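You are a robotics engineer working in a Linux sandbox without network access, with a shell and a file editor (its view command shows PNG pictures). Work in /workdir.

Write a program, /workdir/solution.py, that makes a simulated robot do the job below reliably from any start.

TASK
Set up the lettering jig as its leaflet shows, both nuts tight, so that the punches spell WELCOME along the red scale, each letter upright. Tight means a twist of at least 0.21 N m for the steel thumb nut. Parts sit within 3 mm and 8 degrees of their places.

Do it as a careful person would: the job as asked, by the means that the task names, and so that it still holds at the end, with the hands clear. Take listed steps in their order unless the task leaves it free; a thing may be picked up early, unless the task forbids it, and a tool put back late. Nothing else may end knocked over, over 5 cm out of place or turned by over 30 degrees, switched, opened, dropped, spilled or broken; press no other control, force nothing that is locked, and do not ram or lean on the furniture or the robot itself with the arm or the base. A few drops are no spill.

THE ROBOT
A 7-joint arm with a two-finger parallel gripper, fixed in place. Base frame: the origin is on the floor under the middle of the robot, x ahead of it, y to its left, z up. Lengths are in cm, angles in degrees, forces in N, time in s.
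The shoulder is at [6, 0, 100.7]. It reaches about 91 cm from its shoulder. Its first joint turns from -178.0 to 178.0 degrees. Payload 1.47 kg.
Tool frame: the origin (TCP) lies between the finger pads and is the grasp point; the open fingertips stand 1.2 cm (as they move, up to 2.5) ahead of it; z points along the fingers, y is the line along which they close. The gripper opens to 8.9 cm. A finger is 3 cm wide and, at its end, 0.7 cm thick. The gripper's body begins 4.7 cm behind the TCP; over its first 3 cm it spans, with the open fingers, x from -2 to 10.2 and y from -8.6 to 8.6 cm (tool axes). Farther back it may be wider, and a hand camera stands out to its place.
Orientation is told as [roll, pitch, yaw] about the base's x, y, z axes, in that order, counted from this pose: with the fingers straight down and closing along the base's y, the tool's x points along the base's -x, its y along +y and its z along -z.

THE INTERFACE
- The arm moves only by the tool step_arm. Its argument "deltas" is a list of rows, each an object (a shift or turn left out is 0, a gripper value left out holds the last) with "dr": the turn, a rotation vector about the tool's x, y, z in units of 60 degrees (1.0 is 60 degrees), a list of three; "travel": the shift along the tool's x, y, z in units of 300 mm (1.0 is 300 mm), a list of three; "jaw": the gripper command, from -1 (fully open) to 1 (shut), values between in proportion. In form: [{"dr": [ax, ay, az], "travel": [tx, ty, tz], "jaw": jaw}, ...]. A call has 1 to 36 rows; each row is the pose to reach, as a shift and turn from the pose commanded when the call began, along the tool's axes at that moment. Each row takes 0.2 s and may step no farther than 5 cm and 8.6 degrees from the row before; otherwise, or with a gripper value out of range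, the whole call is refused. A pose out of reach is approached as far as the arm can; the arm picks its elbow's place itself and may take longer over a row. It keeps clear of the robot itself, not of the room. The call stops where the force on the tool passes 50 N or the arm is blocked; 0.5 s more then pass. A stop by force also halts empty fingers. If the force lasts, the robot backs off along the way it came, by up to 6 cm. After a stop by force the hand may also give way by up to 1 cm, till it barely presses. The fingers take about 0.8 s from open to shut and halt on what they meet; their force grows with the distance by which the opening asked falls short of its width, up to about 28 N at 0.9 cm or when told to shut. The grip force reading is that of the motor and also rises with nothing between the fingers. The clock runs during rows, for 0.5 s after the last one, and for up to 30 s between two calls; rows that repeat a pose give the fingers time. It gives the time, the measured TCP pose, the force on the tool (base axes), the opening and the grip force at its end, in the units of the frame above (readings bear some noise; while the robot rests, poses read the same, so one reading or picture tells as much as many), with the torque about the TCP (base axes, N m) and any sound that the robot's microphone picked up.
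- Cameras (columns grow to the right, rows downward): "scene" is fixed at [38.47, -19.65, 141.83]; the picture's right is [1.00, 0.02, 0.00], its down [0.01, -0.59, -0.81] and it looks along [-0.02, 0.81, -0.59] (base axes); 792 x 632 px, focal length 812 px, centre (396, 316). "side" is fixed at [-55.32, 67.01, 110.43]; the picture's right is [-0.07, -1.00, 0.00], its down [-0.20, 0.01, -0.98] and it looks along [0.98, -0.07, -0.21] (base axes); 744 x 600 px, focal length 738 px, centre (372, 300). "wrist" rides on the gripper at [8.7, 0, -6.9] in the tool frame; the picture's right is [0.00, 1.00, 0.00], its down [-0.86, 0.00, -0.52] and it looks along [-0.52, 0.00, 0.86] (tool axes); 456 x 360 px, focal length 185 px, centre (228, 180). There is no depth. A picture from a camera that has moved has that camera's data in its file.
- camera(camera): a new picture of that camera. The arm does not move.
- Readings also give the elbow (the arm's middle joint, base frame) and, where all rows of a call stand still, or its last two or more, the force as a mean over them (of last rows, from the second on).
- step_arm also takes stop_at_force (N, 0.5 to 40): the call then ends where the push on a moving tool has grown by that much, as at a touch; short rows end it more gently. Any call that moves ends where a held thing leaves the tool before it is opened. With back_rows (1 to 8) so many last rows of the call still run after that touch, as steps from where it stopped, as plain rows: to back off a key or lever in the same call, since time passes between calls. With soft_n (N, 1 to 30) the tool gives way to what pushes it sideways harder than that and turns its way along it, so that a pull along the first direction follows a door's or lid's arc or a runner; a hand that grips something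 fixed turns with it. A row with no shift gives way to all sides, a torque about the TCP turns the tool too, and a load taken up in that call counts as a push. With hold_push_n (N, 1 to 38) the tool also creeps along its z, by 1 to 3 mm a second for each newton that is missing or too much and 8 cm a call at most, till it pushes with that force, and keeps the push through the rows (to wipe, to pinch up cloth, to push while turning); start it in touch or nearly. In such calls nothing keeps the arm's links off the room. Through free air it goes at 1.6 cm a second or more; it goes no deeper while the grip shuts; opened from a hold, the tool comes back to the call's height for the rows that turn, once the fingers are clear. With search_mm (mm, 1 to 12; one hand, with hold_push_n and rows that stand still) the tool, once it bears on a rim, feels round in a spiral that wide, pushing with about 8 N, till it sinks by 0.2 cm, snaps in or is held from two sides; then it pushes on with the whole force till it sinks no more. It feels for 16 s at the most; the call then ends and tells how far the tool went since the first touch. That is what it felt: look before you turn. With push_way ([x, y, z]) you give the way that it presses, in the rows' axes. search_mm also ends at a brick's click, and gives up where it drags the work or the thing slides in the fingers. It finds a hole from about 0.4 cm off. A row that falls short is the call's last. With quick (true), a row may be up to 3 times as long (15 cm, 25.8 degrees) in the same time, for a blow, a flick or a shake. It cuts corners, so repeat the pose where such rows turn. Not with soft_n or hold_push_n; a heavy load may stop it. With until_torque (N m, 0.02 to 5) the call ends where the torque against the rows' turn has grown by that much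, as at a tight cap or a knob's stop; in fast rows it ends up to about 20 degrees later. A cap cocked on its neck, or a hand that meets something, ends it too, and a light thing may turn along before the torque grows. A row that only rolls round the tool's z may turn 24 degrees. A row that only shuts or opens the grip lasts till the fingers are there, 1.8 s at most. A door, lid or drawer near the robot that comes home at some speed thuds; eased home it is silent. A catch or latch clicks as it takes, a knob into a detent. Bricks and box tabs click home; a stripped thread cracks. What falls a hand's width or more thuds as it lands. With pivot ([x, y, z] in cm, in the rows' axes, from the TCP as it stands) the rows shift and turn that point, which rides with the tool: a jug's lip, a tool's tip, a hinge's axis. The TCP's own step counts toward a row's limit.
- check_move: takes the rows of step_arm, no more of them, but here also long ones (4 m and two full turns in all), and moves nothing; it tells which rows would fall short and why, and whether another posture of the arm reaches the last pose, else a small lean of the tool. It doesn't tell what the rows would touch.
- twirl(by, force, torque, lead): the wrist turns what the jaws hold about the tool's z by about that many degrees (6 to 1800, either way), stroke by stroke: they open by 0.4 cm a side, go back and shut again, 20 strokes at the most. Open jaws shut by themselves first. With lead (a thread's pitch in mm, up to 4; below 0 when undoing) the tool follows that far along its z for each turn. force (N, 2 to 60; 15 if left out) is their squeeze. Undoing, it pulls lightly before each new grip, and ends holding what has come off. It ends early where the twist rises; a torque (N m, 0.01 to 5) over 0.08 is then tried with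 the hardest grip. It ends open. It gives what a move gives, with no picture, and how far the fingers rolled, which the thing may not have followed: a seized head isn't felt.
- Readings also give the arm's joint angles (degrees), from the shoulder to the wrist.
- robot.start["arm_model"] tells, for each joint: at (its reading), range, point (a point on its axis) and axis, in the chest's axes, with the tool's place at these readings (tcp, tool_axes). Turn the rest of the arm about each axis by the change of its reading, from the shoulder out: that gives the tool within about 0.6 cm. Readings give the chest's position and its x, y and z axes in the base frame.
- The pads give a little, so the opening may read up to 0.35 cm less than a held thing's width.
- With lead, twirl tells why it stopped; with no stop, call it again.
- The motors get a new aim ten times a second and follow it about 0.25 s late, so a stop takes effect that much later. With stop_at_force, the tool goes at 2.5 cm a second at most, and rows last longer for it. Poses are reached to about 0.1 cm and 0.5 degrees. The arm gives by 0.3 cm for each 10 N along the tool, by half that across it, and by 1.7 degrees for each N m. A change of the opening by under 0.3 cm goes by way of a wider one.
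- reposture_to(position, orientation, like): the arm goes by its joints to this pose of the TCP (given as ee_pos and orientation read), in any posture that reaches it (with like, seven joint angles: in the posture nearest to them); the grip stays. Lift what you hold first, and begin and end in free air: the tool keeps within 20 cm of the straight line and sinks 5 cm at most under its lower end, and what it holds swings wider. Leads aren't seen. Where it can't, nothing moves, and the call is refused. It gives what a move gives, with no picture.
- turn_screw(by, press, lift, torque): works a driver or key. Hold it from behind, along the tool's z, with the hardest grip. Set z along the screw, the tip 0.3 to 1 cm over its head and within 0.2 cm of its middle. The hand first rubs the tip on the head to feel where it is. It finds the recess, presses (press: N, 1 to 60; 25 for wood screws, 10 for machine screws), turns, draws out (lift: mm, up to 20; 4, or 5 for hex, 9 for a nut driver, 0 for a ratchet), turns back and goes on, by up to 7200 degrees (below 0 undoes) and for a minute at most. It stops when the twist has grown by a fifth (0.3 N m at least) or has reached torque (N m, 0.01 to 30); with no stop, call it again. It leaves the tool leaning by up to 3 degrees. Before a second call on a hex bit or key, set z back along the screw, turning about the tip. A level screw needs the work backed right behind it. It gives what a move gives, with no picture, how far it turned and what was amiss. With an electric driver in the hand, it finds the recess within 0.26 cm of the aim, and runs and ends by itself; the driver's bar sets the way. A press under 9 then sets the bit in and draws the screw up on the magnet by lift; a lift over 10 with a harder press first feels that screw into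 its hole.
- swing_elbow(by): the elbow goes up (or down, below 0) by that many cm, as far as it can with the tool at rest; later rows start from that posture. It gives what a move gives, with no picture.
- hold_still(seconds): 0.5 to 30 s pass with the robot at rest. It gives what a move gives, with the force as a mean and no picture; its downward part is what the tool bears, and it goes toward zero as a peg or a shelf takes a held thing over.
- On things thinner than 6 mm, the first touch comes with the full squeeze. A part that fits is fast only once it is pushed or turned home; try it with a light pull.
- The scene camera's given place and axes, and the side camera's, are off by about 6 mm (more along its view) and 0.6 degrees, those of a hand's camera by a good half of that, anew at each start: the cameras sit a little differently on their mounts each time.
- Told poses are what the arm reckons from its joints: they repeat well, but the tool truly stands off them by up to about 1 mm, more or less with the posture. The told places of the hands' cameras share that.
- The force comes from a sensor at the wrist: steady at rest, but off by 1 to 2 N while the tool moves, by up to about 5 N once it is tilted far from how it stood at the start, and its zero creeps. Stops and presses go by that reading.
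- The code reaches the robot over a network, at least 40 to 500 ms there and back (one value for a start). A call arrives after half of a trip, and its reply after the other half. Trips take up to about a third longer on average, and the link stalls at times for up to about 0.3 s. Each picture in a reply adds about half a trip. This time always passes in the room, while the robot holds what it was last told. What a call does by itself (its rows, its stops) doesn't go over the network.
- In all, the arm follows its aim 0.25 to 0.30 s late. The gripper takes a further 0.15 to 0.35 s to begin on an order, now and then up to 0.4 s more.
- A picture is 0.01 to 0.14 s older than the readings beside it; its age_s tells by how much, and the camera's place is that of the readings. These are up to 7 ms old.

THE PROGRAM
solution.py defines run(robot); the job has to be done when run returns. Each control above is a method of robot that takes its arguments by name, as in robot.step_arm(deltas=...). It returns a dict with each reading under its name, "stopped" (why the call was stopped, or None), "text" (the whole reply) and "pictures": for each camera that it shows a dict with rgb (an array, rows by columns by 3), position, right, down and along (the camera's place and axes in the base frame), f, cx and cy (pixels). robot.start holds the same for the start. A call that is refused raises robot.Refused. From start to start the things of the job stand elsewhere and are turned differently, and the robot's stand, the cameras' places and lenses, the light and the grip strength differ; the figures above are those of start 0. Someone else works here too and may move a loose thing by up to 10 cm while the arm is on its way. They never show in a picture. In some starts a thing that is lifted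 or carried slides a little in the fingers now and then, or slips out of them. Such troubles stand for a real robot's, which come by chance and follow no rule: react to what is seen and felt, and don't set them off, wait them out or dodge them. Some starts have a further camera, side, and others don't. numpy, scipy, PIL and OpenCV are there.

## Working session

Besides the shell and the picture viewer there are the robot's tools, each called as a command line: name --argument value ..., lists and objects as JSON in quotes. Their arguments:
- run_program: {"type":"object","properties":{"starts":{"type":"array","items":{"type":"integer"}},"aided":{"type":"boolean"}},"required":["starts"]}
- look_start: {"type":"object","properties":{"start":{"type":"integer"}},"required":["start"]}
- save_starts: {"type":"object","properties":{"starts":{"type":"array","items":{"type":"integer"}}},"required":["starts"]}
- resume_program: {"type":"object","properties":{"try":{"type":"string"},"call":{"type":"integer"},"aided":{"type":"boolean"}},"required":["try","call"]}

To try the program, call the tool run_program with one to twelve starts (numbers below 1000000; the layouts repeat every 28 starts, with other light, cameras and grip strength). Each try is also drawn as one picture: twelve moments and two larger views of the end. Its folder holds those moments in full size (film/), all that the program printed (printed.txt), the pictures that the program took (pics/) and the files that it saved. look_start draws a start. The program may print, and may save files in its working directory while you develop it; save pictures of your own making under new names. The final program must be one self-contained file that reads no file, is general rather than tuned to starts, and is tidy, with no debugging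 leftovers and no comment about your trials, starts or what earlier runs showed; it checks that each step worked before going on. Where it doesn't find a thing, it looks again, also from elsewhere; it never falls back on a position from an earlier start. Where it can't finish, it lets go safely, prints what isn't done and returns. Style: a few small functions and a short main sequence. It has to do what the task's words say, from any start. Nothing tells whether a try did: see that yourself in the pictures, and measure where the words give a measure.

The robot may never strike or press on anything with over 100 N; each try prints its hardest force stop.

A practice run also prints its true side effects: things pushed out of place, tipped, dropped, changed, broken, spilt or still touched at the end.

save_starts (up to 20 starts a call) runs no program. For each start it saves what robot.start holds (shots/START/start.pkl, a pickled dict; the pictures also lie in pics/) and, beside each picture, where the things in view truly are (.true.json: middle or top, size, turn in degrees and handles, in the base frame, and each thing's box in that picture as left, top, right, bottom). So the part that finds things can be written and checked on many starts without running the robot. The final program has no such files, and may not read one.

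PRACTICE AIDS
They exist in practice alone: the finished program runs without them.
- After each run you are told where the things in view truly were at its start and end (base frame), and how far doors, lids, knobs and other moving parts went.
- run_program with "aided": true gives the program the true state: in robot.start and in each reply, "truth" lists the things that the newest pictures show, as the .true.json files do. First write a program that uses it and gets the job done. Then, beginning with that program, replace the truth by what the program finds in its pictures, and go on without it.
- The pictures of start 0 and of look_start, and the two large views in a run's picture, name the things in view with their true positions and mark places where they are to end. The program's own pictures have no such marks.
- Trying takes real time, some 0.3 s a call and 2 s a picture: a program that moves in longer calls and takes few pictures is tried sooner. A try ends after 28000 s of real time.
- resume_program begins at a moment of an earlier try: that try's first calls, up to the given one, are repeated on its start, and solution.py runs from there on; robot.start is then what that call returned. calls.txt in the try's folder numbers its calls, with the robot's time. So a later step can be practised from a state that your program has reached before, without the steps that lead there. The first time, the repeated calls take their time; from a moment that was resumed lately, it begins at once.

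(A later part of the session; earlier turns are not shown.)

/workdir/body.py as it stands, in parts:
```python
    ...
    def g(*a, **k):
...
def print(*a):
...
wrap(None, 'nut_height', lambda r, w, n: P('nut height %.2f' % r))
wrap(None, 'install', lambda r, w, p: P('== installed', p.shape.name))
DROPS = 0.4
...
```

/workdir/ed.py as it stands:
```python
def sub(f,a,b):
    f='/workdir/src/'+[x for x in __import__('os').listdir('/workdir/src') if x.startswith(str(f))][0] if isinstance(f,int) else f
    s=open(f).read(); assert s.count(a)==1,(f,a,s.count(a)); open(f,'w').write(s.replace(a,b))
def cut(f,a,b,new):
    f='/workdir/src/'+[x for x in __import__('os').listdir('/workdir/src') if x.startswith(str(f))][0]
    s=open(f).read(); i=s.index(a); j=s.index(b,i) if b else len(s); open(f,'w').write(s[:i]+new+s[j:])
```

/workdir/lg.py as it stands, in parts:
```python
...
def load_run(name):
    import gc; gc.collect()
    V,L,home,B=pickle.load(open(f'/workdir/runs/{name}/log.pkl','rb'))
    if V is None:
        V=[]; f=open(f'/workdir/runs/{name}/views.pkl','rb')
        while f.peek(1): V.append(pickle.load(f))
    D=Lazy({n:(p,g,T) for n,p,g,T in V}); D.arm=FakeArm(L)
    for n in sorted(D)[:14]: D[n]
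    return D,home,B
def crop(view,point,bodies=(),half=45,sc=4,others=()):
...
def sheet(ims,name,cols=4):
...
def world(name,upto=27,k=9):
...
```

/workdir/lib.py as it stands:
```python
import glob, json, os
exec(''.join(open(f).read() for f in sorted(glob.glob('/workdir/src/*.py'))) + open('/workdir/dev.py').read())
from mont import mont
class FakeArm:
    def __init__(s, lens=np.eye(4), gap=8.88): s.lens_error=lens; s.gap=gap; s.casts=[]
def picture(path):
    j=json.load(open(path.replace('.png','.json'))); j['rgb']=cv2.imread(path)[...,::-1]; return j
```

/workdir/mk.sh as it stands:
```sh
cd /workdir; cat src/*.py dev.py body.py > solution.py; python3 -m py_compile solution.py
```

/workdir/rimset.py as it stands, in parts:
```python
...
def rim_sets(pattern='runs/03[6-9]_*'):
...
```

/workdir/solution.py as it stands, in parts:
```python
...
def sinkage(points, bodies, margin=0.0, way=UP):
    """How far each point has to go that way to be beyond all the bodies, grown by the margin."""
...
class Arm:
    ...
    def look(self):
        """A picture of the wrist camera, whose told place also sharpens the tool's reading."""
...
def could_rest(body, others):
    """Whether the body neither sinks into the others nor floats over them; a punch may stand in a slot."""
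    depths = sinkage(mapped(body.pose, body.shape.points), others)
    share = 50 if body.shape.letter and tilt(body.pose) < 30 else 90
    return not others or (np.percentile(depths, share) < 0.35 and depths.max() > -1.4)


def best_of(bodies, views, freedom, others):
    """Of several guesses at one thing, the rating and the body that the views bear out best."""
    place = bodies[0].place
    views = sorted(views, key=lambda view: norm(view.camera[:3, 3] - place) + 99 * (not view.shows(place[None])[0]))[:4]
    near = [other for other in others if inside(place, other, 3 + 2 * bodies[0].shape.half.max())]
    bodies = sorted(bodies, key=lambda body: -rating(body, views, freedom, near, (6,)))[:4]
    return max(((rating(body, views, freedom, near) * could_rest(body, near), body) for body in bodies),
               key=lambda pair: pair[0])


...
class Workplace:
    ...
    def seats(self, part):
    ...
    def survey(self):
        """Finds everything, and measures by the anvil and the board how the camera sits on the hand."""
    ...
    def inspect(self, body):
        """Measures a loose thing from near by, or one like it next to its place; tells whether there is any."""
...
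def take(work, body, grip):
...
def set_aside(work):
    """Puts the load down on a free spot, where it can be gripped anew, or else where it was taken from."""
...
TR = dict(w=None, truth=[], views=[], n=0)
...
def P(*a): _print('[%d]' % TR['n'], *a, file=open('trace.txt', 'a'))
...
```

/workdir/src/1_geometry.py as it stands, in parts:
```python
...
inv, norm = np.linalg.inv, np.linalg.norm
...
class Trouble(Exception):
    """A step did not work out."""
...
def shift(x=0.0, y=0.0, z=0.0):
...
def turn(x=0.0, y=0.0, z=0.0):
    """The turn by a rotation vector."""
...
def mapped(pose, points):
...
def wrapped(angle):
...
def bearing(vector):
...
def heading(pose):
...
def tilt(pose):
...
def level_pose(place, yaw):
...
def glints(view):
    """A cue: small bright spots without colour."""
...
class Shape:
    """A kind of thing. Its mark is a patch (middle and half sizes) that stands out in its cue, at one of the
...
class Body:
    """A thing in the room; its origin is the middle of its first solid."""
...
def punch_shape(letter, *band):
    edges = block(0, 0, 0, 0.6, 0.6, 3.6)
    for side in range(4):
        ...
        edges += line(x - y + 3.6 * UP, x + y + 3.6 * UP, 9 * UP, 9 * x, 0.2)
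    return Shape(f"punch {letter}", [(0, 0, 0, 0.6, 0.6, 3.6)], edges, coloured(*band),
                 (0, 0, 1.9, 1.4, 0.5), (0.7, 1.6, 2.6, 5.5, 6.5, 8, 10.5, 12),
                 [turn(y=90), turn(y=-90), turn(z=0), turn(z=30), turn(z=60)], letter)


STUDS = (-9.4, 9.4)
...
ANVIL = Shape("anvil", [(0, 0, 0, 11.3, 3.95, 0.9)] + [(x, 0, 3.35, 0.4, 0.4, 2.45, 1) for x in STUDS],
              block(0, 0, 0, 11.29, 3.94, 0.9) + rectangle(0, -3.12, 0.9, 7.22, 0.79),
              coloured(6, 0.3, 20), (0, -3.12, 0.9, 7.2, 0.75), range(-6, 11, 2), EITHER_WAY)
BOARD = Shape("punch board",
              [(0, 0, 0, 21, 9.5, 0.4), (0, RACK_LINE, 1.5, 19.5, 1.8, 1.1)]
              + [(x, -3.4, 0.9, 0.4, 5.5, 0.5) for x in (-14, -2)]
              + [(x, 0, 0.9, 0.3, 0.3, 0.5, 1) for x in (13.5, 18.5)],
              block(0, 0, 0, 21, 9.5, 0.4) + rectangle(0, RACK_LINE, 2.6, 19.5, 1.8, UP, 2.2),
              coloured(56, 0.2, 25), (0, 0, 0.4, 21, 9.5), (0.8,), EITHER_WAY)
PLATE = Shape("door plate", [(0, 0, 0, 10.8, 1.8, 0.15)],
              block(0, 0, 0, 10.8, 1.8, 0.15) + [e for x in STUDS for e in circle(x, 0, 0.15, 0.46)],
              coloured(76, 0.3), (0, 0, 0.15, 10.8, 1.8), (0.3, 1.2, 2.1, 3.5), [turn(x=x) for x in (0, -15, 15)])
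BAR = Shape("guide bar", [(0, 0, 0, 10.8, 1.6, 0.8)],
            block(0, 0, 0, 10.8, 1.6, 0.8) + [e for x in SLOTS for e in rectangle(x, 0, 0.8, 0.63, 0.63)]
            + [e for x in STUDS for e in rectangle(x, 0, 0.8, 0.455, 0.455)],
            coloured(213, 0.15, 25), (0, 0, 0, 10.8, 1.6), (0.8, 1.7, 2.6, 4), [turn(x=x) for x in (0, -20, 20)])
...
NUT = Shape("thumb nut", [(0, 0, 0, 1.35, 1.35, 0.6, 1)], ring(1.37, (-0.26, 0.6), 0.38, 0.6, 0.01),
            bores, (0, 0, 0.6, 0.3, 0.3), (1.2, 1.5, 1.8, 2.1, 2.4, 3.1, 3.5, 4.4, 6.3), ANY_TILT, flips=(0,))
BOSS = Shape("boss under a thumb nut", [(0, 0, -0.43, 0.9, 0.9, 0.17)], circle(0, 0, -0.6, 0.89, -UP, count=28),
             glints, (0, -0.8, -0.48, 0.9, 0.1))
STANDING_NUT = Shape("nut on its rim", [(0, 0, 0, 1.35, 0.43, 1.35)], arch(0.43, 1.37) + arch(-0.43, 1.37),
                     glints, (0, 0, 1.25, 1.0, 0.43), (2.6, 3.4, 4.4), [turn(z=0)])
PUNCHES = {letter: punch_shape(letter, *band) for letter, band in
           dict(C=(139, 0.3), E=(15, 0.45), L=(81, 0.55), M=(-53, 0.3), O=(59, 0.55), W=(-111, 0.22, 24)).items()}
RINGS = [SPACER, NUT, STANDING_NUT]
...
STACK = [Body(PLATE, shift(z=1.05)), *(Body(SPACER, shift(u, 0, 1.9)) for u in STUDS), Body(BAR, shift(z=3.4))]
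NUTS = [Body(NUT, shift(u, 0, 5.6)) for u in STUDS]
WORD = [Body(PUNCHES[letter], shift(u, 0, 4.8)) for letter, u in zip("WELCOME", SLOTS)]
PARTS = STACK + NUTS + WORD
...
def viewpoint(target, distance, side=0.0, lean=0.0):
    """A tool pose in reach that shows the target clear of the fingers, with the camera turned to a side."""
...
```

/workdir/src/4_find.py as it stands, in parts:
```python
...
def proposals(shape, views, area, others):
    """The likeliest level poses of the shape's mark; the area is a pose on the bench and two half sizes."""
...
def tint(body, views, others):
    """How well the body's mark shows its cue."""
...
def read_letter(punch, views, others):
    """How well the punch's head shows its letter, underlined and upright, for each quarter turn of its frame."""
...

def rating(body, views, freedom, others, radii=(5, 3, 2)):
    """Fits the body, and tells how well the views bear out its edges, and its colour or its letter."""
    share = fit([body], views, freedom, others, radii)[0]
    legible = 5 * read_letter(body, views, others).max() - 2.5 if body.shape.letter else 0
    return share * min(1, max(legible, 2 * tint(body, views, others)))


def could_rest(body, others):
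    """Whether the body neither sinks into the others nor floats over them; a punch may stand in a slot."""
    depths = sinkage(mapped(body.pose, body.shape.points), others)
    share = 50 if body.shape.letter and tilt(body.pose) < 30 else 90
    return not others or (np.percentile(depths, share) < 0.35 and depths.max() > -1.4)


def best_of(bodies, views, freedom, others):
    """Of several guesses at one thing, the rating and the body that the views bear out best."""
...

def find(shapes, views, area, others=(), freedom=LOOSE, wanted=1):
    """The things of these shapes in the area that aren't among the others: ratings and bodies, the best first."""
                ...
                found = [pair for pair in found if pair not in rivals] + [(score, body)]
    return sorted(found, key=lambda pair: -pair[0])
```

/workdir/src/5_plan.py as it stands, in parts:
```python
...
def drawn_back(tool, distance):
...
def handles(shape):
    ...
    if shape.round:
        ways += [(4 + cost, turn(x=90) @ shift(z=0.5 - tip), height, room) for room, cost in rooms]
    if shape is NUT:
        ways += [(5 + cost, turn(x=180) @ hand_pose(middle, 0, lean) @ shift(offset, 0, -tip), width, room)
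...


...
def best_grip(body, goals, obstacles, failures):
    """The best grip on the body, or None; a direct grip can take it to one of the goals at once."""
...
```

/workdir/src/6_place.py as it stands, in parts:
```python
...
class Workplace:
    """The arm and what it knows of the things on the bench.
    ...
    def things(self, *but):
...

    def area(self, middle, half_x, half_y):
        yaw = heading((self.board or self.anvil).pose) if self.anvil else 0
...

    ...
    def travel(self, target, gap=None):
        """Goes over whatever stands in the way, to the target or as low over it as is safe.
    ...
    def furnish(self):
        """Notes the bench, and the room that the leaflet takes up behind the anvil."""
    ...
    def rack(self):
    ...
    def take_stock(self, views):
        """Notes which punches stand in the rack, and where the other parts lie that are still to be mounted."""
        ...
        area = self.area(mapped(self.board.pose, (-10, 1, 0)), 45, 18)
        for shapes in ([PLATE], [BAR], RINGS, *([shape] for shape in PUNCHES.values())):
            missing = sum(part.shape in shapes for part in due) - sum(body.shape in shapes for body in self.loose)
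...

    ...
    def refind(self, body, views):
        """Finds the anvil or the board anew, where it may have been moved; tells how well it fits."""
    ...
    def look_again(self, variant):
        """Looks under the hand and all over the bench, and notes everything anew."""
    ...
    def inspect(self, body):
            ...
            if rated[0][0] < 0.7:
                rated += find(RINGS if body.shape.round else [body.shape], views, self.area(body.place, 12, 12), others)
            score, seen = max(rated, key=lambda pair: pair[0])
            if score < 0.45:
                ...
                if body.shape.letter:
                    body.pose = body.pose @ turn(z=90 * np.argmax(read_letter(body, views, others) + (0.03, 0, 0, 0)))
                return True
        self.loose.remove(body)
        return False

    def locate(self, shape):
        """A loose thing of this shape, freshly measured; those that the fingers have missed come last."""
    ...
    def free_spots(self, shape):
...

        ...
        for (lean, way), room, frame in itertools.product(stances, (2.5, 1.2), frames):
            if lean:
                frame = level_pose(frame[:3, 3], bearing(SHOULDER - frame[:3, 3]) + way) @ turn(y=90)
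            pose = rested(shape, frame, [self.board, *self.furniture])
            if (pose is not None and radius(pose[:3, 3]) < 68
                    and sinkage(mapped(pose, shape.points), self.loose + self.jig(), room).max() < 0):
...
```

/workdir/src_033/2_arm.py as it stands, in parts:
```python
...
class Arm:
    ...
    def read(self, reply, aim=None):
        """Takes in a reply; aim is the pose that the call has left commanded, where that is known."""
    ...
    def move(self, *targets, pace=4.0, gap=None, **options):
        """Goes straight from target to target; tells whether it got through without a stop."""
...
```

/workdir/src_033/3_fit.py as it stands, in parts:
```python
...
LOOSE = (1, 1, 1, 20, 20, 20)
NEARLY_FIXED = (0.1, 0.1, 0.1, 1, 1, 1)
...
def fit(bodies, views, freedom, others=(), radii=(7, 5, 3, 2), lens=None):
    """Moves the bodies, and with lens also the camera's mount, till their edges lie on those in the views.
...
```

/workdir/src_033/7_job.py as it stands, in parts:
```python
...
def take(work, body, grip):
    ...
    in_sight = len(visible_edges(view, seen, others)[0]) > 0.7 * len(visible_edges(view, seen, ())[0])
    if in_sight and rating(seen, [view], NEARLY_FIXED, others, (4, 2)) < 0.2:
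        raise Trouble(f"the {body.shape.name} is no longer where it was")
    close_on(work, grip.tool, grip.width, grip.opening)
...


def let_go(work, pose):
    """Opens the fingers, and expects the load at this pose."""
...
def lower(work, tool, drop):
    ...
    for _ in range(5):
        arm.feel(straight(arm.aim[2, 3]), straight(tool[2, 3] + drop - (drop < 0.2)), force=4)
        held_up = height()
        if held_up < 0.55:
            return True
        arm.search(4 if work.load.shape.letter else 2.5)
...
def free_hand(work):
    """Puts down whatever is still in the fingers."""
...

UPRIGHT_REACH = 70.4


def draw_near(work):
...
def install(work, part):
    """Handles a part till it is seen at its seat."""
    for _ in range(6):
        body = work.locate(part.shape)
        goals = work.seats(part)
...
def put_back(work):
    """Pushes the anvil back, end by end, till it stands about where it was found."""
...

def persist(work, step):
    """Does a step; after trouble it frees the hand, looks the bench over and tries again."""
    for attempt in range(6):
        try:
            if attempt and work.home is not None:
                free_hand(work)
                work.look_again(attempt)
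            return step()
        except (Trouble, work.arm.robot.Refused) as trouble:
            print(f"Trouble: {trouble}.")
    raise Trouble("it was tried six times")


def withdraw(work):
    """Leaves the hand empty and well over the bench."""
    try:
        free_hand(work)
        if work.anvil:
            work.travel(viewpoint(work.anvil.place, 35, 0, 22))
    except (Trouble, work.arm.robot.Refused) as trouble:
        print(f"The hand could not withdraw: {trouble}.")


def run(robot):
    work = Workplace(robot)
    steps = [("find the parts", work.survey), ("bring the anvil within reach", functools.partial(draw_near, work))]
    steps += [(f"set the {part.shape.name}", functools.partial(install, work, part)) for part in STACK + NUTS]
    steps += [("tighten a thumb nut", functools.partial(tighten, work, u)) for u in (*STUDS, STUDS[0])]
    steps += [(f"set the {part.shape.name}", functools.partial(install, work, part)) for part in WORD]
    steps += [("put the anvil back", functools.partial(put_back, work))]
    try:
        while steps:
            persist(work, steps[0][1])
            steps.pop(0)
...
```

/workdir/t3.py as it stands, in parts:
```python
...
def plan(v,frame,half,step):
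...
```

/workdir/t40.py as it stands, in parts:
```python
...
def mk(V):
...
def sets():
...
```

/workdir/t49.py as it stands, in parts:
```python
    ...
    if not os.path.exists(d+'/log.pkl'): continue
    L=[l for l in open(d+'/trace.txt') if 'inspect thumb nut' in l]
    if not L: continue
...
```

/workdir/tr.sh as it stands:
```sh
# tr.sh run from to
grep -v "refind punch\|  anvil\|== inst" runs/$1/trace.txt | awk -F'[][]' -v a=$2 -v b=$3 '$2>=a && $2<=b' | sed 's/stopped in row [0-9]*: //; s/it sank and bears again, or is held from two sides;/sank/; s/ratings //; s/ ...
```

View /workdir/pics/a.png

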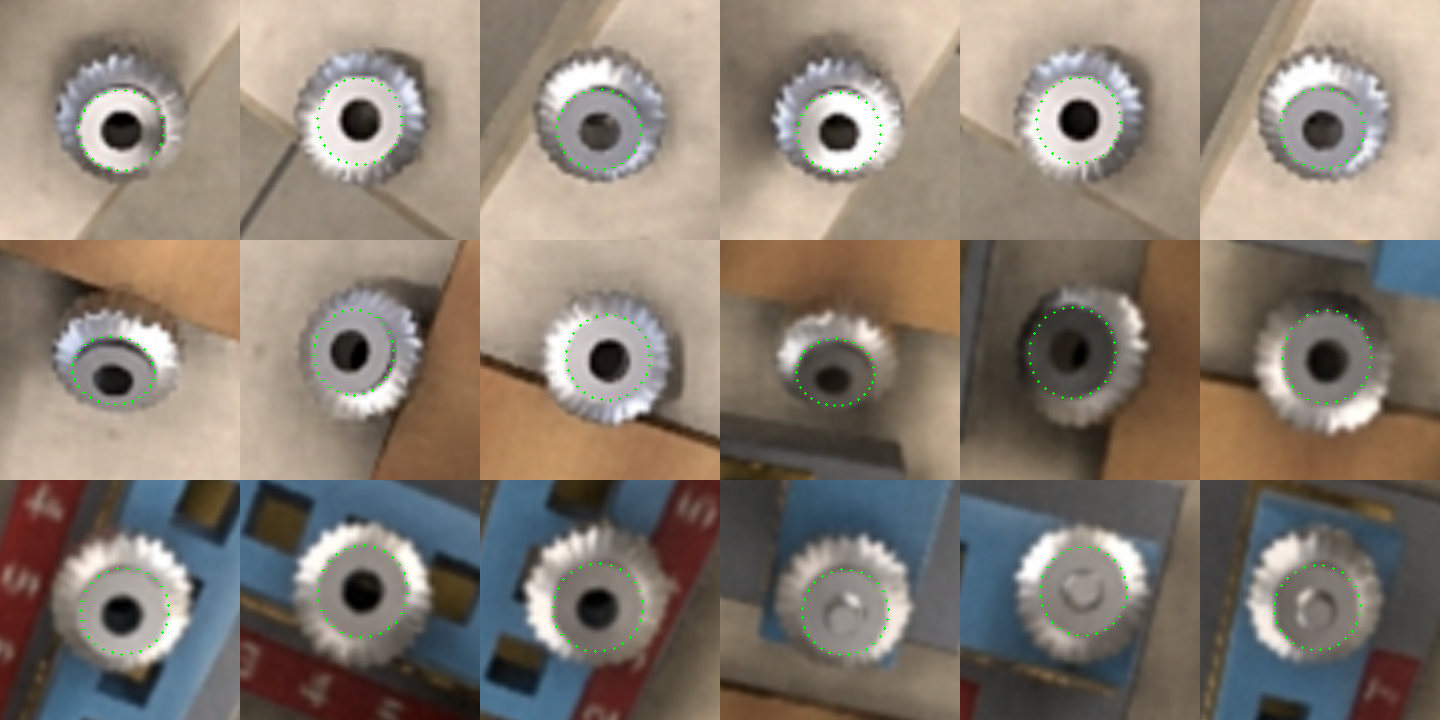

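```bash
cd /workdir && cat > p1.py <<'E'
from ed import *
sub(4,'''def find(shapes, views, area''','''def nut_on_rim(wheel, views):
    """The thumb nut that stands on its rim there, with its boss on the side where that glints."""
    poses = [level_pose(wheel.place, heading(wheel.pose) + spin) @ turn(x=-90) @ shift(z=-0.17) for spin in (0, 180)]
    return Body(NUT, max(poses, key=lambda pose: tint(Body(BOSS, pose), views, [wheel])))


def side_up(nut, views, others):
    """The pose of a lying thumb nut, which is upside down if its boss shows on top."""
    upturned = nut.pose @ turn(x=180 * (tilt(nut.pose) < 90))
    shows_boss = fit([Body(BOSS, upturned)], views, NEARLY_FIXED, others, (3, 2))[0] > 0.4
    return upturned @ turn(x=180 * (not shows_boss))


def find(shapes, views, area''')
sub(4,'''    return sorted(found, key=lambda pair: -pair[0])''','''    found.sort(key=lambda pair: -pair[0])
    return [(score, nut_on_rim(body, views) if body.shape is STANDING_NUT else body) for score, body in found]''')
sub(5,'''        ways += [(4 + cost, turn(x=90) @ shift(z=0.5 - tip), height, room) for room, cost in rooms]
''','''        ways += [(cost + (-3 if shape is NUT else 4), turn(x=90) @ shift(z=0.5 - tip), height, room)
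                 for room, cost in ((1.2, -0.2), *rooms)]
''')
sub(6,'''(0, 0, 0.03, 0, 0))''' if 0 else '''read_letter(body, views, others) + (0.03, 0, 0, 0)))
''','''read_letter(body, views, others) + (0.03, 0, 0, 0)))
                if body.shape is NUT and abs(body.pose[2, 2]) > 0.5:
                    body.pose = side_up(body, views, others)
''')
sub(6,'''    def area(self, middle''','''    def rings(self):
        """The small round things to look for; once the spacers are mounted, these are only nuts."""
        return RINGS[1:] if STACK[2] in self.mounted else RINGS

    def area(self, middle''')
sub(6,"([PLATE], [BAR], RINGS, *","([PLATE], [BAR], self.rings(), *")
sub(6,'''                rated += find(RINGS if body.shape.round else [body.shape], views, self.area(body.place, 12, 12), others)
''','''                shapes = self.rings() if body.shape.round else [body.shape]
                rated += find(shapes, views, self.area(body.place, 12, 12), others)
''')
sub(6,'''            if lean:
                frame = level_pose(''','''            if lean:
                if (inv(self.board.pose) @ frame)[1, 3] < -8:
                    continue
                frame = level_pose(''')
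sub(7,'''    if in_sight and rating(seen, [view], NEARLY_FIXED, others, (4, 2)) < 0.2:
''','''    tumbled = body.shape is NUT and tilt(body.pose) > 60
    if in_sight and not tumbled and rating(seen, [view], NEARLY_FIXED, others, (4, 2)) < 0.2:
''')
sub(7,'''force=4)
    let_go(work, plan.goal)
''','''force=4)
    let_go(work, plan.goal)
    arm.move(drawn_back(arm.aim, 3), pace=1)
''')
sub(7,'''    for _ in range(6):
        body = work.locate(part.shape)''','''    for _ in range(9):
        body = work.locate(part.shape)''')
cut(7,'def persist','def withdraw','''def persist(work, step):
    """Does a step; after trouble it frees the hand, looks the bench over and tries again."""
    for attempt in range(ATTEMPTS):
        try:
            if attempt and work.home is not None:
                free_hand(work)
                work.look_again(attempt)
            return step()
        except (Trouble, work.arm.robot.Refused) as trouble:
            print(f"Trouble: {trouble}.")
    raise Trouble(f"it was tried {ATTEMPTS} times")


''')
sub(7,'UPRIGHT_REACH = 70.4\n','UPRIGHT_REACH = 70.4\nATTEMPTS = 10\n')
cut(7,'def withdraw',None,'''def withdraw(work):
    """Leaves the anvil in its place, and the hand empty and well over the bench."""
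    free_hand(work)
    if work.home is not None:
        put_back(work)
        work.travel(viewpoint(work.anvil.place, 35, 0, 22))


def run(robot):
    work = Workplace(robot)
    steps = [("find the parts", work.survey), ("bring the anvil within reach", functools.partial(draw_near, work))]
    steps += [(f"set the {part.shape.name}", functools.partial(install, work, part)) for part in STACK + NUTS]
    steps += [("tighten a thumb nut", functools.partial(tighten, work, u)) for u in (*STUDS, STUDS[0])]
    steps += [(f"set the {part.shape.name}", functools.partial(install, work, part)) for part in WORD]
    while steps and persist(work, steps[0][1]):
        steps.pop(0)
    if not persist(work, functools.partial(withdraw, work)):
        steps.append(("put the anvil back and withdraw the hand", None))
    print("Not done: " + "; ".join(name for name, _ in steps) if steps else "The jig is set up.")
''')
sub(7,'''tries again."""
    for attempt''','''tries again. Tells whether it is done."""
    for attempt''')
sub(7,'''            return step()
''','''            step()
            return True
''')
sub(7,'''    raise Trouble(f"it was tried {ATTEMPTS} times")''','''    return False''')
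E
python3 p1.py; cat > t48.py <<'E'
from rimset import *
import time
for name,w,close,sw,pose,t in rim_sets():
    p=pose[:3,3]; w.mounted=[]
    f=find(RINGS[1:],close,w.area(p,5,5),w.things())
    s,b=f[0]; print(name,'%.2f'%s,b.shape.name,(b.place-p).round(2),round(wrapped(bearing(b.pose[:3,2])-bearing(pose[:3,2]))),tilt(b.pose),[round(tint(Body(BOSS,q),close,[Body(STANDING_NUT,b.pose@shift(z=.17)@turn(x=90))]),2) for q in (b.pose,b.pose@shift(z=.34)@turn(y=180))])
    t0=time.time(); g=best_grip(b,[w.anvil.pose@NUTS[0].pose@f for f in NUT.turns],w.things(),[]); print('   grip',g.cost,g.width,g.opening,g.direct,180-tilt(g.tool),'%.0fs'%(time.time()-t0))
E
python3 t48.py
```

```text
036_start106_53 0.58 thumb nut [ 0.04  0.11 -0.06] 178 89.99999999999999 [np.float32(0.5), np.float32(0.07)]
   grip -0.4452135927813683 1.2 3.5999999999999996 False 0.0 0s
036_start106_111 0.80 thumb nut [ 0.12 -0.03 -0.15] 178 89.99999999999999 [np.float32(0.57), np.float32(0.23)]
   grip -0.6808793382593317 1.2 3.5999999999999996 False 0.0 0s
036_start91_53 0.89 thumb nut [-0.07  0.01 -0.12] 179 89.99999999999999 [np.float32(0.78), np.float32(0.18)]
   grip 3.2819913623392836 2.7 4.1 True 53.98348737393748 1s
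036_start91_111 0.87 thumb nut [-0.04 -0.02 -0.11] -180 89.99999999999999 [np.float32(0.81), np.float32(0.23)]
   grip 3.27756670830634 2.7 4.1 True 53.98348737393748 1s
036_start91_157 0.92 thumb nut [-0.03 -0.03 -0.07] 179 89.99999999999999 [np.float32(0.88), np.float32(0.19)]
   grip 3.2803744291249917 2.7 4.1 True 53.98348737393748 1s
```

```bash
cd /workdir && cat > t50.py <<'E'
from t40 import *
import time
part=int(sys.argv[1])
for i,(st,V,L,home,B) in enumerate(sets()):
    if i%2!=part or home is None: continue
    arm,vs=mk(V); arm.lens_error=L; sw=vs[-9:]
    w=Workplace.__new__(Workplace); w.arm=arm; w.furniture,w.loose,w.mounted,w.failures=[],[],[],[]; w.load=None
    w.anvil,w.board,w.home=Body(ANVIL,home),Body(BOARD,B),home; w.furnish()
    t0=time.time(); w.take_stock(sw)
    T=[t for v in sw for t in v.truth]; out=[]
    for b in w.loose[9:]:
        key={'door plate':'plate','guide bar':'bar','spacer':'spacer','thumb nut':'nut'}.get(b.shape.name,'punch')
        d=min([norm(b.place-t['centre']) for t in T if key in t['name']] or [99])
        out.append(key[:2]+('' if d<1 else '!!%.0f/%.0f'%(d,tilt(b.pose))))
    print(st,''.join(b.shape.letter or '-' for b in w.loose[:9]),*out,'%.0fs'%(time.time()-t0),flush=True)
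E
(OMP_NUM_THREADS=1 python3 t50.py 0 > o0.txt 2>&1 &  OMP_NUM_THREADS=1 python3 t50.py 1 > o1.txt 2>&1; wait); cat o0.txt o1.txt
```

```text
0 -CEELM-OW pl ba sp sp nu nu 7s
2 -CEELM-OW pl ba sp sp nu nu 7s
4 -CEELM-OW pl ba sp sp nu nu 11s
7 -CEELM-OW pl ba sp sp nu nu 8s
10 -CEELM-OW pl ba sp sp nu nu 9s
14 -CEELM-OW pl ba sp sp nu nu 8s
19 -CEELM-OW pl ba sp nu sp nu 9s
22 -CEELM-OW pl ba sp sp nu nu 9s
25 -CEELM-OW pl ba sp sp nu nu 6s
27 -CEELM-OW pl ba nu sp nu sp 7s
65 -CEELM-OW pl ba sp sp nu nu 7s
68 -CEELM-OW pl ba sp sp nu nu 7s
73 -CEELM-OW pl ba sp sp nu nu 7s
76 -CEELM-OW pl ba sp sp nu nu 7s
80 -CEELM-OW pl ba sp sp nu nu 6s
87a -CEELM-OW pl ba sp sp nu nu 8s
89 -CEELM-OW pl ba sp sp nu nu 9s
93 -CEELM-OW pl ba sp sp nu nu 7s
102 -CEELM-OW pl ba sp sp nu nu 20s
106 -CEELM-OW pl ba sp sp nu nu sp!!23/51 10s
1 -CEELM-OW pl ba sp sp nu nu 12s
3 -CEELM-OW pl ba sp sp nu nu 9s
6 -CEELM-OW pl ba sp sp nu nu 7s
8 -CEELM-OW pl ba sp sp nu nu 8s
13 -CEELM-OW pl ba sp sp nu nu 8s
15 -CEELM-OW pl ba sp nu sp nu 9s
21 -CEELM-OW pl ba sp sp nu nu 21s
24 -CEELM-OW pl ba sp sp nu nu 6s
26 -CEELM-OW pl ba sp sp nu nu 17s
61 -CEELM-OW pl ba sp sp nu nu 12s
67 -CEELM-OW pl ba sp sp nu nu 8s
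72 -CEELM-OW pl ba sp sp nu nu 19s
74 -CEELM-OW pl ba sp sp nu nu 6s
79 -CEELM-OW pl ba sp sp nu nu 8s
84 -CEELM-OW pl ba sp nu sp nu 7s
87 -CEELM-OW pl ba sp sp nu nu 8s
91 -------OW pl!!1/8 ba!!1/17 sp!!1/1 sp!!1/1 nu!!1/3 nu!!23/35 pu!!1/4 pu!!2/17 pu!!2/1 pu!!1/7 pu!!3/3 31s
97 -CEELM-OW pl ba sp nu sp nu 8s
103 -CEELM-OW pl ba sp sp nu nu 8s
111 -CEELM-OW pl ba nu sp nu sp 7s
```

```bash
cd /workdir && sh tr.sh 033_start102 640 1300 170 | head -60
```

```text
[640] nut height 4.96
[643] twirl the twist at the wrist rose to the torque asked for [21.1, 67.8, 82.08] [-0.02, 0.07, -0.02]
[645] nut height 4.95
[651] inspect punch W True [17.7 6.9 3.9] 0.76 0.76 1 err[0.01 0.02 -0.17] tilt 0/0 [0.81 0.41 0.19 0.42] 
[651] grip punch W cost 0.67 direct True open 2.6 lean 15 wrist 17 spare 5.7 hold [-0.6 0. 4.74]
[655] closed gap 1.2 off [-0.03 0.01 -0.04] F [0.6 0.2 -0.1] hover [0.82]
[658] load [-0.08 -0.06 -0.11 -0.44 0.03 0.01] err[-0.15 0.04 -0.26] tilt 0/1
[660] lower True drop 0.00 [-0.08 -0.01 -0.23] [-0.02 0.16 -0.18] F [0.7 2.2 -0.3]
[667] inspect punch W True [-38.9 -3.5 5.2] 0.74 0.74 1 err[-0.03 0.15 -0.12] tilt 0/0 [0.82 0.43 0.37 0.4 ] in anvil [-6.01 0.01 4.76 0. 0. 0.19]
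[673] inspect punch E True [-8.8 7. 3.9] 0.73 0.73 1 err[-0.05 0.06 -0.1 ] tilt 0/0 [0.84 0.12 0.35 0.06] 
[673] grip punch E cost 1.15 direct True open 2.6 lean 15 wrist -2 spare 9.0 hold [-0.6 0. 4.74]
[677] closed gap 1.2 off [0. 0.01 0.02] F [0.7 -0.2 -0.3] hover [0.85]
[681] load [-0.03 -0.03 -0.15 -0.64 0. 0.01] err[-0.07 0.05 -0.27] tilt 1/0
[683] lower True drop 1.31 [0.04 -0.01 1.27] [0.17 -0.04 -0.23] F [0.5 0. -1.3]
[690] inspect punch E True [-37.2 -2.8 5.2] 0.72 0.72 1 err[-0.06 0.12 -0.11] tilt 0/0 [0.86 -0.07 0.38 0.18] in anvil [-4.1 0.02 4.76 0. 0. -0.67]
[696] inspect punch L True [0 6.9 3.9] 0.65 0.65 1 err[-0.03 0.03 -0.12] tilt 0/0 [0.91 0.2 -0.01 0.16] 
[696] grip punch L cost 1.15 direct True open 2.6 lean 15 wrist 4 spare 9.1 hold [-0.6 0 4.74]
[700] closed gap 1.2 off [0.04 0.02 0. ] F [0.7 -0.1 -0.4] hover [0.68]
[704] load [-0.01 0.05 -0.04 -0.38 -0.01 -0.01] err[-0.07 0.09 -0.18] tilt 0/0
[706] lower True drop 1.40 [-0.02 0.03 1.36] [-0.13 0.12 0.06] F [0.6 -0.1 -1.1]
[713] inspect punch L True [-35.2 -2. 5.2] 0.77 0.77 1 err[-0.02 0.05 -0.1 ] tilt 0/0 [0.89 0.26 -0.01 0.1 ] in anvil [-2.03 -0.01 4.78 0. 0. 4.16]
[719] inspect punch C True [-13.2 7. 3.9] 0.72 0.72 1 err[0.06 0.08 -0.14] tilt 0/0 [0.82 0.41 0.47 0.4 ] 
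[719] grip punch C cost 1.15 direct True open 2.6 lean 15 wrist -7 spare 8.5 hold [-0.6 0. 4.74]
[723] closed gap 1.2 off [-0.05 0 0.07] F [0.6 -0.2 -0.2] hover [0.88]
[726] load [-0.03 -0.09 -0.05 -1.57 0.01 0.01] err[-0.11 0.01 -0.24] tilt 1/0
[728] lower True drop 1.48 [-0.06 -0.05 1.48] [0.13 0.03 0.25] F [0.1 -0.8 -1.2]
[735] inspect punch C True [-33.5 -1.2 5.2] 0.73 0.73 1 err[-0.07 0.13 -0.15] tilt 0/0 [0.81 0.36 0.45 0.38] in anvil [-0.13 0.03 4.73 0. 0. 0.49]
[741] inspect punch O True [13.2 7. 3.9] 0.66 0.66 1 err[0.04 0.07 -0.16] tilt 0/0 [0.7 0.51 0.57 0.52] 
[741] grip punch O cost 1.15 direct True open 2.6 lean 15 wrist 13 spare 6.9 hold [-0.6 0. 4.74]
[745] closed gap 1.2 off [0.03 0. 0.06] F [0.5 -0.3 0. ] hover [0.82]
[749] load [-0.02 -0.03 -0.02 -0.55 0. 0. ] err[-0.04 0.11 -0.18] tilt 0/0
[751] lower True drop 1.48 [0.01 -0.01 1.46] [0.17 0.05 -0.24] F [0.7 -0.4 -1.1]
[758] inspect punch O True [-31.4 -0.4 5.2] 0.75 0.75 1 err[0.01 0.02 -0.16] tilt 0/0 [0.69 0.5 0.54 0.5 ] in anvil [2.03 0.01 4.71 0. 0. 2.08]
[764] inspect punch M True [4.3 7. 3.9] 0.67 0.67 1 err[-0.06 0.14 -0.1 ] tilt 0/0 [0.79 0.36 0.45 0.37] 
[764] grip punch M cost 1.15 direct True open 2.6 lean 15 wrist 6 spare 8.7 hold [-0.6 0. 4.74]
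[768] closed gap 1.2 off [0.02 0.01 -0.01] F [0.7 -0.3 -0.3] hover [0.79]
[771] load [0 -0.07 -0.05 -0.99 -0.01 0 ] err[-0.03 0.09 -0.16] tilt 1/0
[773] lower True drop 1.39 [-0.06 -0.02 1.37] [0.04 0.21 -0.17] F [0.6 1.6 -1.6]
[780] inspect punch M True [-29.7 0.3 5.2] 0.69 0.69 1 err[-0.11 0.1 -0.13] tilt 0/0 [0.83 0.36 0.38 0.41] in anvil [3.89 0.02 4.74 0. 0. 1.1 ]
[786] inspect punch E True [-4.4 6.9 3.9] 0.69 0.69 1 err[-0.09 0.08 -0.11] tilt 0/0 [0.83 0.17 0.31 0.02] 
[786] grip punch E cost 1.15 direct True open 2.6 lean 15 wrist 3 spare 9.2 hold [-0.6 0. 4.74]
[790] closed gap 1.2 off [0.02 0 -0.05] F [0.6 -0.4 -0.6] hover [0.76]
[792] DROP punch E [-27.8 1. 13.6]
[792] >>> Trouble: dropped.
[817] refind anvil [1.25 -4.21 0 0. 0.02 21.32] [np.float64(69.6), np.float64(68.5)] 
[817] stock --------- [('h E', -30.3, -3.3, 1.9, 86)]
[823] inspect punch E True [-30.4 -3.3 1.5] 0.38 0.59 37 err[-1.18 -2.74 -3.78] tilt 83/2 [0. 0. 0. 0.] in anvil [2.02 -3.07 1.09 8.46 82.56 9.7 ]
[823] grip punch E None
[823] >>> Trouble: the fingers have no room at the punch E.
[847] refind anvil [1.23 -4.19 0 0. 0.02 21.47] [np.float64(69.6), np.float64(68.5)] 
[847] stock --------- [('h E', -35.5, -5.4, 1.7, 92)]
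[859] inspect punch E True [-30.6 -3.4 1.9] 0.38 0.63 74 err[-1.42 -2.69 -3.43] tilt 85/2 [0. 0. 0. 0.] in anvil [1.78 -3.11 1.45 -6.15 85.12 -6.76]
[859] grip punch E None
[859] >>> Trouble: the fingers have no room at the punch E.
[883] refind anvil [1.25 -4.23 0 0. 0.02 21.49] [np.float64(69.6), np.float64(68.5)] 
[883] stock --------- []
[883] >>> Trouble: no punch E is to be seen.
[907] refind anvil [1.24 -4.24 0 0. 0.02 21.52] [np.float64(69.6), np.float64(68.5)] 
[907] stock --------- [('h E', -35.4, -5.4, 1.8, 90)]
[913] inspect punch E True [-35.4 -5.4 1.4] 0.44 0.53 37 err[-0.68 -2.95 -3.95] tilt 93/2 [0. 0. 0. 0.] in anvil [-3.41 -3.11 0.92 -11.64 92.31 -10.76]
```

```bash
cd /workdir && cat > p1.py <<'E'
from ed import *
cut(4,'def rating','def could_rest','''def rating(body, views, freedom, others, radii=(5, 3, 2)):
    """Fits the body, and tells how well the views bear out its edges and its colour.

    A punch needs either a band that differs from its shank, or a legible letter.
    """
    share = fit([body], views, freedom, others, radii)[0]
    colour = tint(body, views, others)
    if body.shape.letter:
        colour -= tint(Body(body.shape, body.pose @ shift(z=-3.4)), views, others)
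        colour = max(0, colour, 2.5 * read_letter(body, views, others).max() - 1.25)
    return share * min(1, 2 * colour)


''')
E
python3 p1.py; cat > t51.py <<'E'
from lg import *
import sys,re,time
part=int(sys.argv[1]); i=0
for d in sorted(glob.glob('runs/03[1-3]_*')):
    if not os.path.exists(d+'/log.pkl'): continue
    T=open(d+'/trace.txt').read().split('\n')
    for j,l in enumerate(T):
        if ' stock ' not in l: continue
        done=sum('== installed' in x for x in T[:j])
        if done<6: continue
        i+=1
        if i%2!=part: continue
        n=int(l[1:l.index(']')]); w,D,vs=world(d[5:],n,12)
        w.mounted=PARTS[:done]
        ta=[t for v in vs for t in v.truth if 'anvil' in t['name']]
        w.refind(w.anvil,vs); t0=time.time(); w.take_stock(vs)
        tr=[t for v in vs for t in v.truth if 'punch' in t['name'] and 'board' not in t['name']]
        out=[]
        for b in w.loose:
            if b.shape.letter and not any(norm(b.place-r.place)<0.3 for r in w.rack()):
                t=min(tr,key=lambda t:norm(b.place-t['centre'])); out.append('%s d%.1f tilt %.0f/%s'%(b.shape.letter,norm(b.place-t['centre']),tilt(b.pose),t['tilt']))
        print(d[5:],n,done,''.join(b.shape.letter or '-' for b in w.loose),out,'| was',re.sub(r'\s+',' ',l)[l.index('stock')+6:][:70],'%.0fs'%(time.time()-t0),flush=True)
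E
(OMP_NUM_THREADS=1 python3 t51.py 0 > o0.txt 2>&1 &  OMP_NUM_THREADS=1 python3 t51.py 1 > o1.txt 2>&1; wait); cat o0.txt o1.txt | sort
```

```text
031_start14 318 9 -C-E-M-O- [] | was -C-E-M-O- [] 1s
031_start24 255 6 -CEELM-OW [] | was -CEELM-OW [] 1s
031_start24 292 6 -CEELM-OW [] | was -CEELM-OW [] 1s
031_start24 329 6 -CEELM-OW [] | was -CEELM-OW [] 1s
031_start24 366 6 -CEELM-OW [] | was -CEELM-OW [] 1s
031_start24 403 6 -CEELM-OW [] | was -CEELM-OW [] 1s
031_start4 392 10 ---E-M---O ['O d0.2 tilt 1/0'] | was ---E-M--- [('h O', -18.3, 4.3, 3.9, 1)] 5s
031_start6 273 6 -CEELM-O-W ['W d0.1 tilt 0/0'] | was -CEELM-O- [('h W', -17.4, 0.3, 4.0, 0)] 5s
031_start8 335 10 ---E-M-O- [] | was ---E-M-O- [] 1s
032_start61 406 10 ---E-M-O- [] | was ---E-M-O- [] 1s
033_start102 817 12 --------- [] | was --------- [('h E', -30.3, -3.3, 1.9, 86)] 5s
033_start102 847 12 --------- [] | was --------- [('h E', -35.5, -5.4, 1.7, 92)] 5s
033_start102 883 12 ---------E ['E d2.3 tilt 4/0'] | was --------- [] 5s
033_start102 907 12 --------- [] | was --------- [('h E', -35.4, -5.4, 1.8, 90)] 5s
033_start102 937 12 --------- [] | was --------- [] 4s
033_start84 584 12 ---------E ['E d0.0 tilt 81/82'] | was --------- [('h E', -21.5, 1.7, 1.5, 81)] 4s
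033_start84 704 12 ---------E ['E d0.1 tilt 101/100'] | was --------- [('h E', -22.0, 5.2, 0.9, 102)] 4s
033_start84 734 12 ---------E ['E d0.1 tilt 102/100'] | was --------- [('h E', -22.0, 5.2, 0.9, 102)] 4s
033_start84 764 12 ---------E ['E d0.1 tilt 100/100'] | was --------- [('h E', -22.0, 5.2, 0.8, 100)] 4s
033_start84 794 12 ---------E ['E d0.1 tilt 101/100'] | was --------- [('h E', -22.0, 5.2, 0.8, 101)] 4s
```

```bash
cd /workdir && cat > t52.py <<'E'
from lg import *
w,D,vs=world('033_start102',817,12); w.mounted=PARTS[:12]; w.refind(w.anvil,vs); w.loose=[]
tr=[t for v in vs for t in v.truth if 'punch' in t['name'] and 'board' not in t['name']]
t=max(tr,key=lambda t:t['centre'][2]); p=np.array(t['centre']); print(t,mapped(inv(w.anvil.pose),p),mapped(inv(w.board.pose),p))
sh=PUNCHES['E']; area=w.area(mapped(w.board.pose,(-10,1,0)),45,18)
for m in proposals(sh,vs,area,w.things()): print(mapped(inv(w.anvil.pose),m[:3,3]))
b=Body(sh,level_pose(p,t['yaw'])); s,b=best_of([b],vs,LOOSE,w.things()); print(s,b.place-p,could_rest(b,w.things()))
sheet([crop(v,p+(0,0,2),[b],half=60,sc=2,others=w.things()) for v in vs],'pics/a.png',6)
E
python3 t52.py
```

```text
{'name': 'red letter punch', 'centre': [39.1, 59.5, 84.0], 'size': [1.2, 1.2, 7.2], 'yaw': -41.0, 'tilt': 3, 'foot_top_z': [80.4, 87.6]} [10.46 -0.46  9.17] [-23.52   2.26   9.63]
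[10.54  0.13  9.6 ]
[ 5.79 -3.16  0.7 ]
[ 0.04 -3.18  0.7 ]
[-5.87 -3.13  0.7 ]
0.6137940590841728 [-0.06  0.2  -0.09] True
```

View /workdir/pics/a.png

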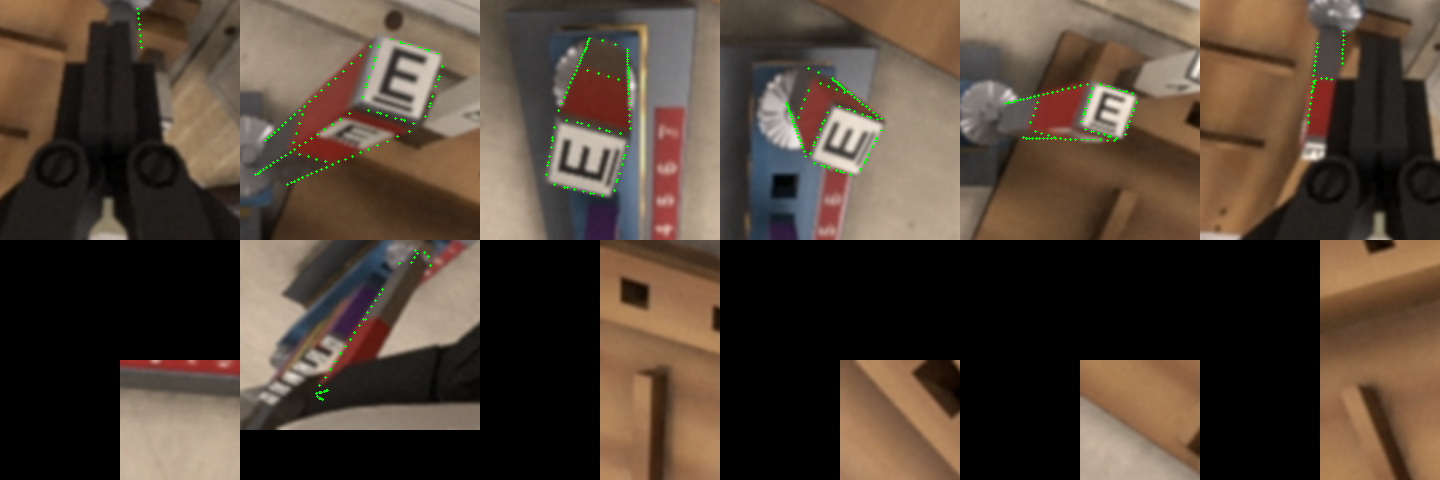

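```bash
cd /workdir && cat > p1.py <<'E'
from ed import *
sub(1,'''    return Shape(f"punch {letter}"''','''    upright = [shift(z=rise) @ turn(z=spin) for rise in (0, 1.2, -1.2) for spin in (0, 30, 60)]
    return Shape(f"punch {letter}"''')
sub(1,"[turn(y=90), turn(y=-90), turn(z=0), turn(z=30), turn(z=60)], letter)","[turn(y=90), turn(y=-90), *upright], letter)")
E
python3 p1.py; (OMP_NUM_THREADS=1 python3 t51.py 0 > o0.txt 2>&1 &  OMP_NUM_THREADS=1 python3 t51.py 1 > o1.txt 2>&1; wait); cat o0.txt o1.txt | sort | grep -v "\[\] | was [-A-Z]* \[\] 1s"
```

```text
031_start4 392 10 ---E-M---O ['O d0.2 tilt 1/0'] | was ---E-M--- [('h O', -18.3, 4.3, 3.9, 1)] 4s
031_start6 273 6 -CEELM-O-W ['W d0.1 tilt 0/0'] | was -CEELM-O- [('h W', -17.4, 0.3, 4.0, 0)] 4s
033_start102 817 12 ---------E ['E d0.5 tilt 3/3'] | was --------- [('h E', -30.3, -3.3, 1.9, 86)] 5s
033_start102 847 12 --------- [] | was --------- [('h E', -35.5, -5.4, 1.7, 92)] 5s
033_start102 883 12 ---------E ['E d2.3 tilt 4/0'] | was --------- [] 5s
033_start102 907 12 ---------E ['E d4.9 tilt 3/0'] | was --------- [('h E', -35.4, -5.4, 1.8, 90)] 5s
033_start102 937 12 ---------E ['E d4.8 tilt 2/0'] | was --------- [] 5s
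033_start84 584 12 ---------E ['E d2.5 tilt 10/82'] | was --------- [('h E', -21.5, 1.7, 1.5, 81)] 5s
033_start84 704 12 ---------E ['E d0.1 tilt 101/100'] | was --------- [('h E', -22.0, 5.2, 0.9, 102)] 4s
033_start84 734 12 ---------E ['E d0.1 tilt 102/100'] | was --------- [('h E', -22.0, 5.2, 0.9, 102)] 4s
033_start84 764 12 ---------E ['E d0.1 tilt 100/100'] | was --------- [('h E', -22.0, 5.2, 0.8, 100)] 5s
033_start84 794 12 ---------E ['E d0.1 tilt 101/100'] | was --------- [('h E', -22.0, 5.2, 0.8, 101)] 5s
```

```bash
cd /workdir && cat > p1.py <<'E'
from ed import *
cut(4,'''    depths = sinkage(mapped(body.pose, body.shape.points), others)''','def best_of','''    points, slotted = mapped(body.pose, body.shape.points), (BAR, BOARD) * bool(body.shape.letter and tilt(body.pose) < 30)
    sunk = sinkage(points, [other for other in others if other.shape not in slotted])
    return not others or (np.percentile(sunk, 90) < 0.35 and sinkage(points, others).max() > -1.4)


''')
sub(4,'''    points, slotted = mapped(body.pose, body.shape.points), (BAR, BOARD) * bool(body.shape.letter and tilt(body.pose) < 30)
''','''    points = mapped(body.pose, body.shape.points)
    slotted = (BAR, BOARD) if body.shape.letter and tilt(body.pose) < 30 else ()
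''')
E
python3 p1.py; (OMP_NUM_THREADS=1 python3 t51.py 0 > o0.txt 2>&1 &  OMP_NUM_THREADS=1 python3 t51.py 1 > o1.txt 2>&1; wait); cat o0.txt o1.txt | sort | cut -c1-110; sh mk.sh; cat lab_nut.py | head -3; cat > lab_nut2.py <<'E'

DROPS = 0
def lab(robot):
    work = Workplace(robot); work.survey()
    def true_nut(p):
        work.arm.look()
        return min((t for t in TR['truth'] if 'nut' in t['name']), key=lambda t: norm(p - t['centre']))
    work.mounted = []
    goals = work.seats(NUTS[0])
    for k in range(2):
        body = [b for b in work.loose if b.shape is NUT][-1]
        try:
            if not work.inspect(body): continue
            for rnd in range(2):
                # pretend the other side is up, so that the chain turns it over
                pretend = rnd == 0
                for step in range(5):
                    P('NUT believed tilt %.0f' % tilt(body.pose), true_nut(body.place))
                    if step and tilt(body.pose) < 30 and not pretend: break
                    if step and tilt(body.pose) > 150 and pretend: break
                    if pretend: body.pose = body.pose @ turn(x=180)
                    grip = best_grip(body, goals, work.things(body), work.failures)
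                    if not grip: P('no grip'); break
                    take(work, body, grip); set_aside(work); body = work.loose[0]
                    if not work.inspect(body): P('LOST', true_nut(body.place)); raise Trouble('lost')
        except Trouble as e:
            print('Trouble', e); free_hand(work)
_run = lab
E
cat lab_nut2.py >> solution.py; python3 -m py_compile solution.py
```

```text
031_start14 318 9 -C-E-M-O- [] | was -C-E-M-O- [] 1s
031_start24 255 6 -CEELM-OW [] | was -CEELM-OW [] 2s
031_start24 292 6 -CEELM-OW [] | was -CEELM-OW [] 2s
031_start24 329 6 -CEELM-OW [] | was -CEELM-OW [] 2s
031_start24 366 6 -CEELM-OW [] | was -CEELM-OW [] 1s
031_start24 403 6 -CEELM-OW [] | was -CEELM-OW [] 1s
031_start4 392 10 ---E-M---O ['O d0.2 tilt 1/0'] | was ---E-M--- [('h O', -18.3, 4.3, 3.9, 1)] 5s
031_start6 273 6 -CEELM-O-W ['W d0.1 tilt 0/0'] | was -CEELM-O- [('h W', -17.4, 0.3, 4.0, 0)] 5s
031_start8 335 10 ---E-M-O- [] | was ---E-M-O- [] 1s
032_start61 406 10 ---E-M-O- [] | was ---E-M-O- [] 1s
033_start102 817 12 ---------E ['E d0.5 tilt 3/3'] | was --------- [('h E', -30.3, -3.3, 1.9, 86)] 6s
033_start102 847 12 --------- [] | was --------- [('h E', -35.5, -5.4, 1.7, 92)] 6s
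033_start102 883 12 ---------E ['E d2.3 tilt 4/0'] | was --------- [] 6s
033_start102 907 12 --------- [] | was --------- [('h E', -35.4, -5.4, 1.8, 90)] 6s
033_start102 937 12 --------- [] | was --------- [] 6s
033_start84 584 12 --------- [] | was --------- [('h E', -21.5, 1.7, 1.5, 81)] 6s
033_start84 704 12 ---------E ['E d0.1 tilt 101/100'] | was --------- [('h E', -22.0, 5.2, 0.9, 102)] 5s
033_start84 734 12 ---------E ['E d0.1 tilt 102/100'] | was --------- [('h E', -22.0, 5.2, 0.9, 102)] 5s
033_start84 764 12 ---------E ['E d0.1 tilt 100/100'] | was --------- [('h E', -22.0, 5.2, 0.8, 100)] 5s
033_start84 794 12 ---------E ['E d0.1 tilt 101/100'] | was --------- [('h E', -22.0, 5.2, 0.8, 101)] 5s

DROPS = 0
def lab(robot):
```

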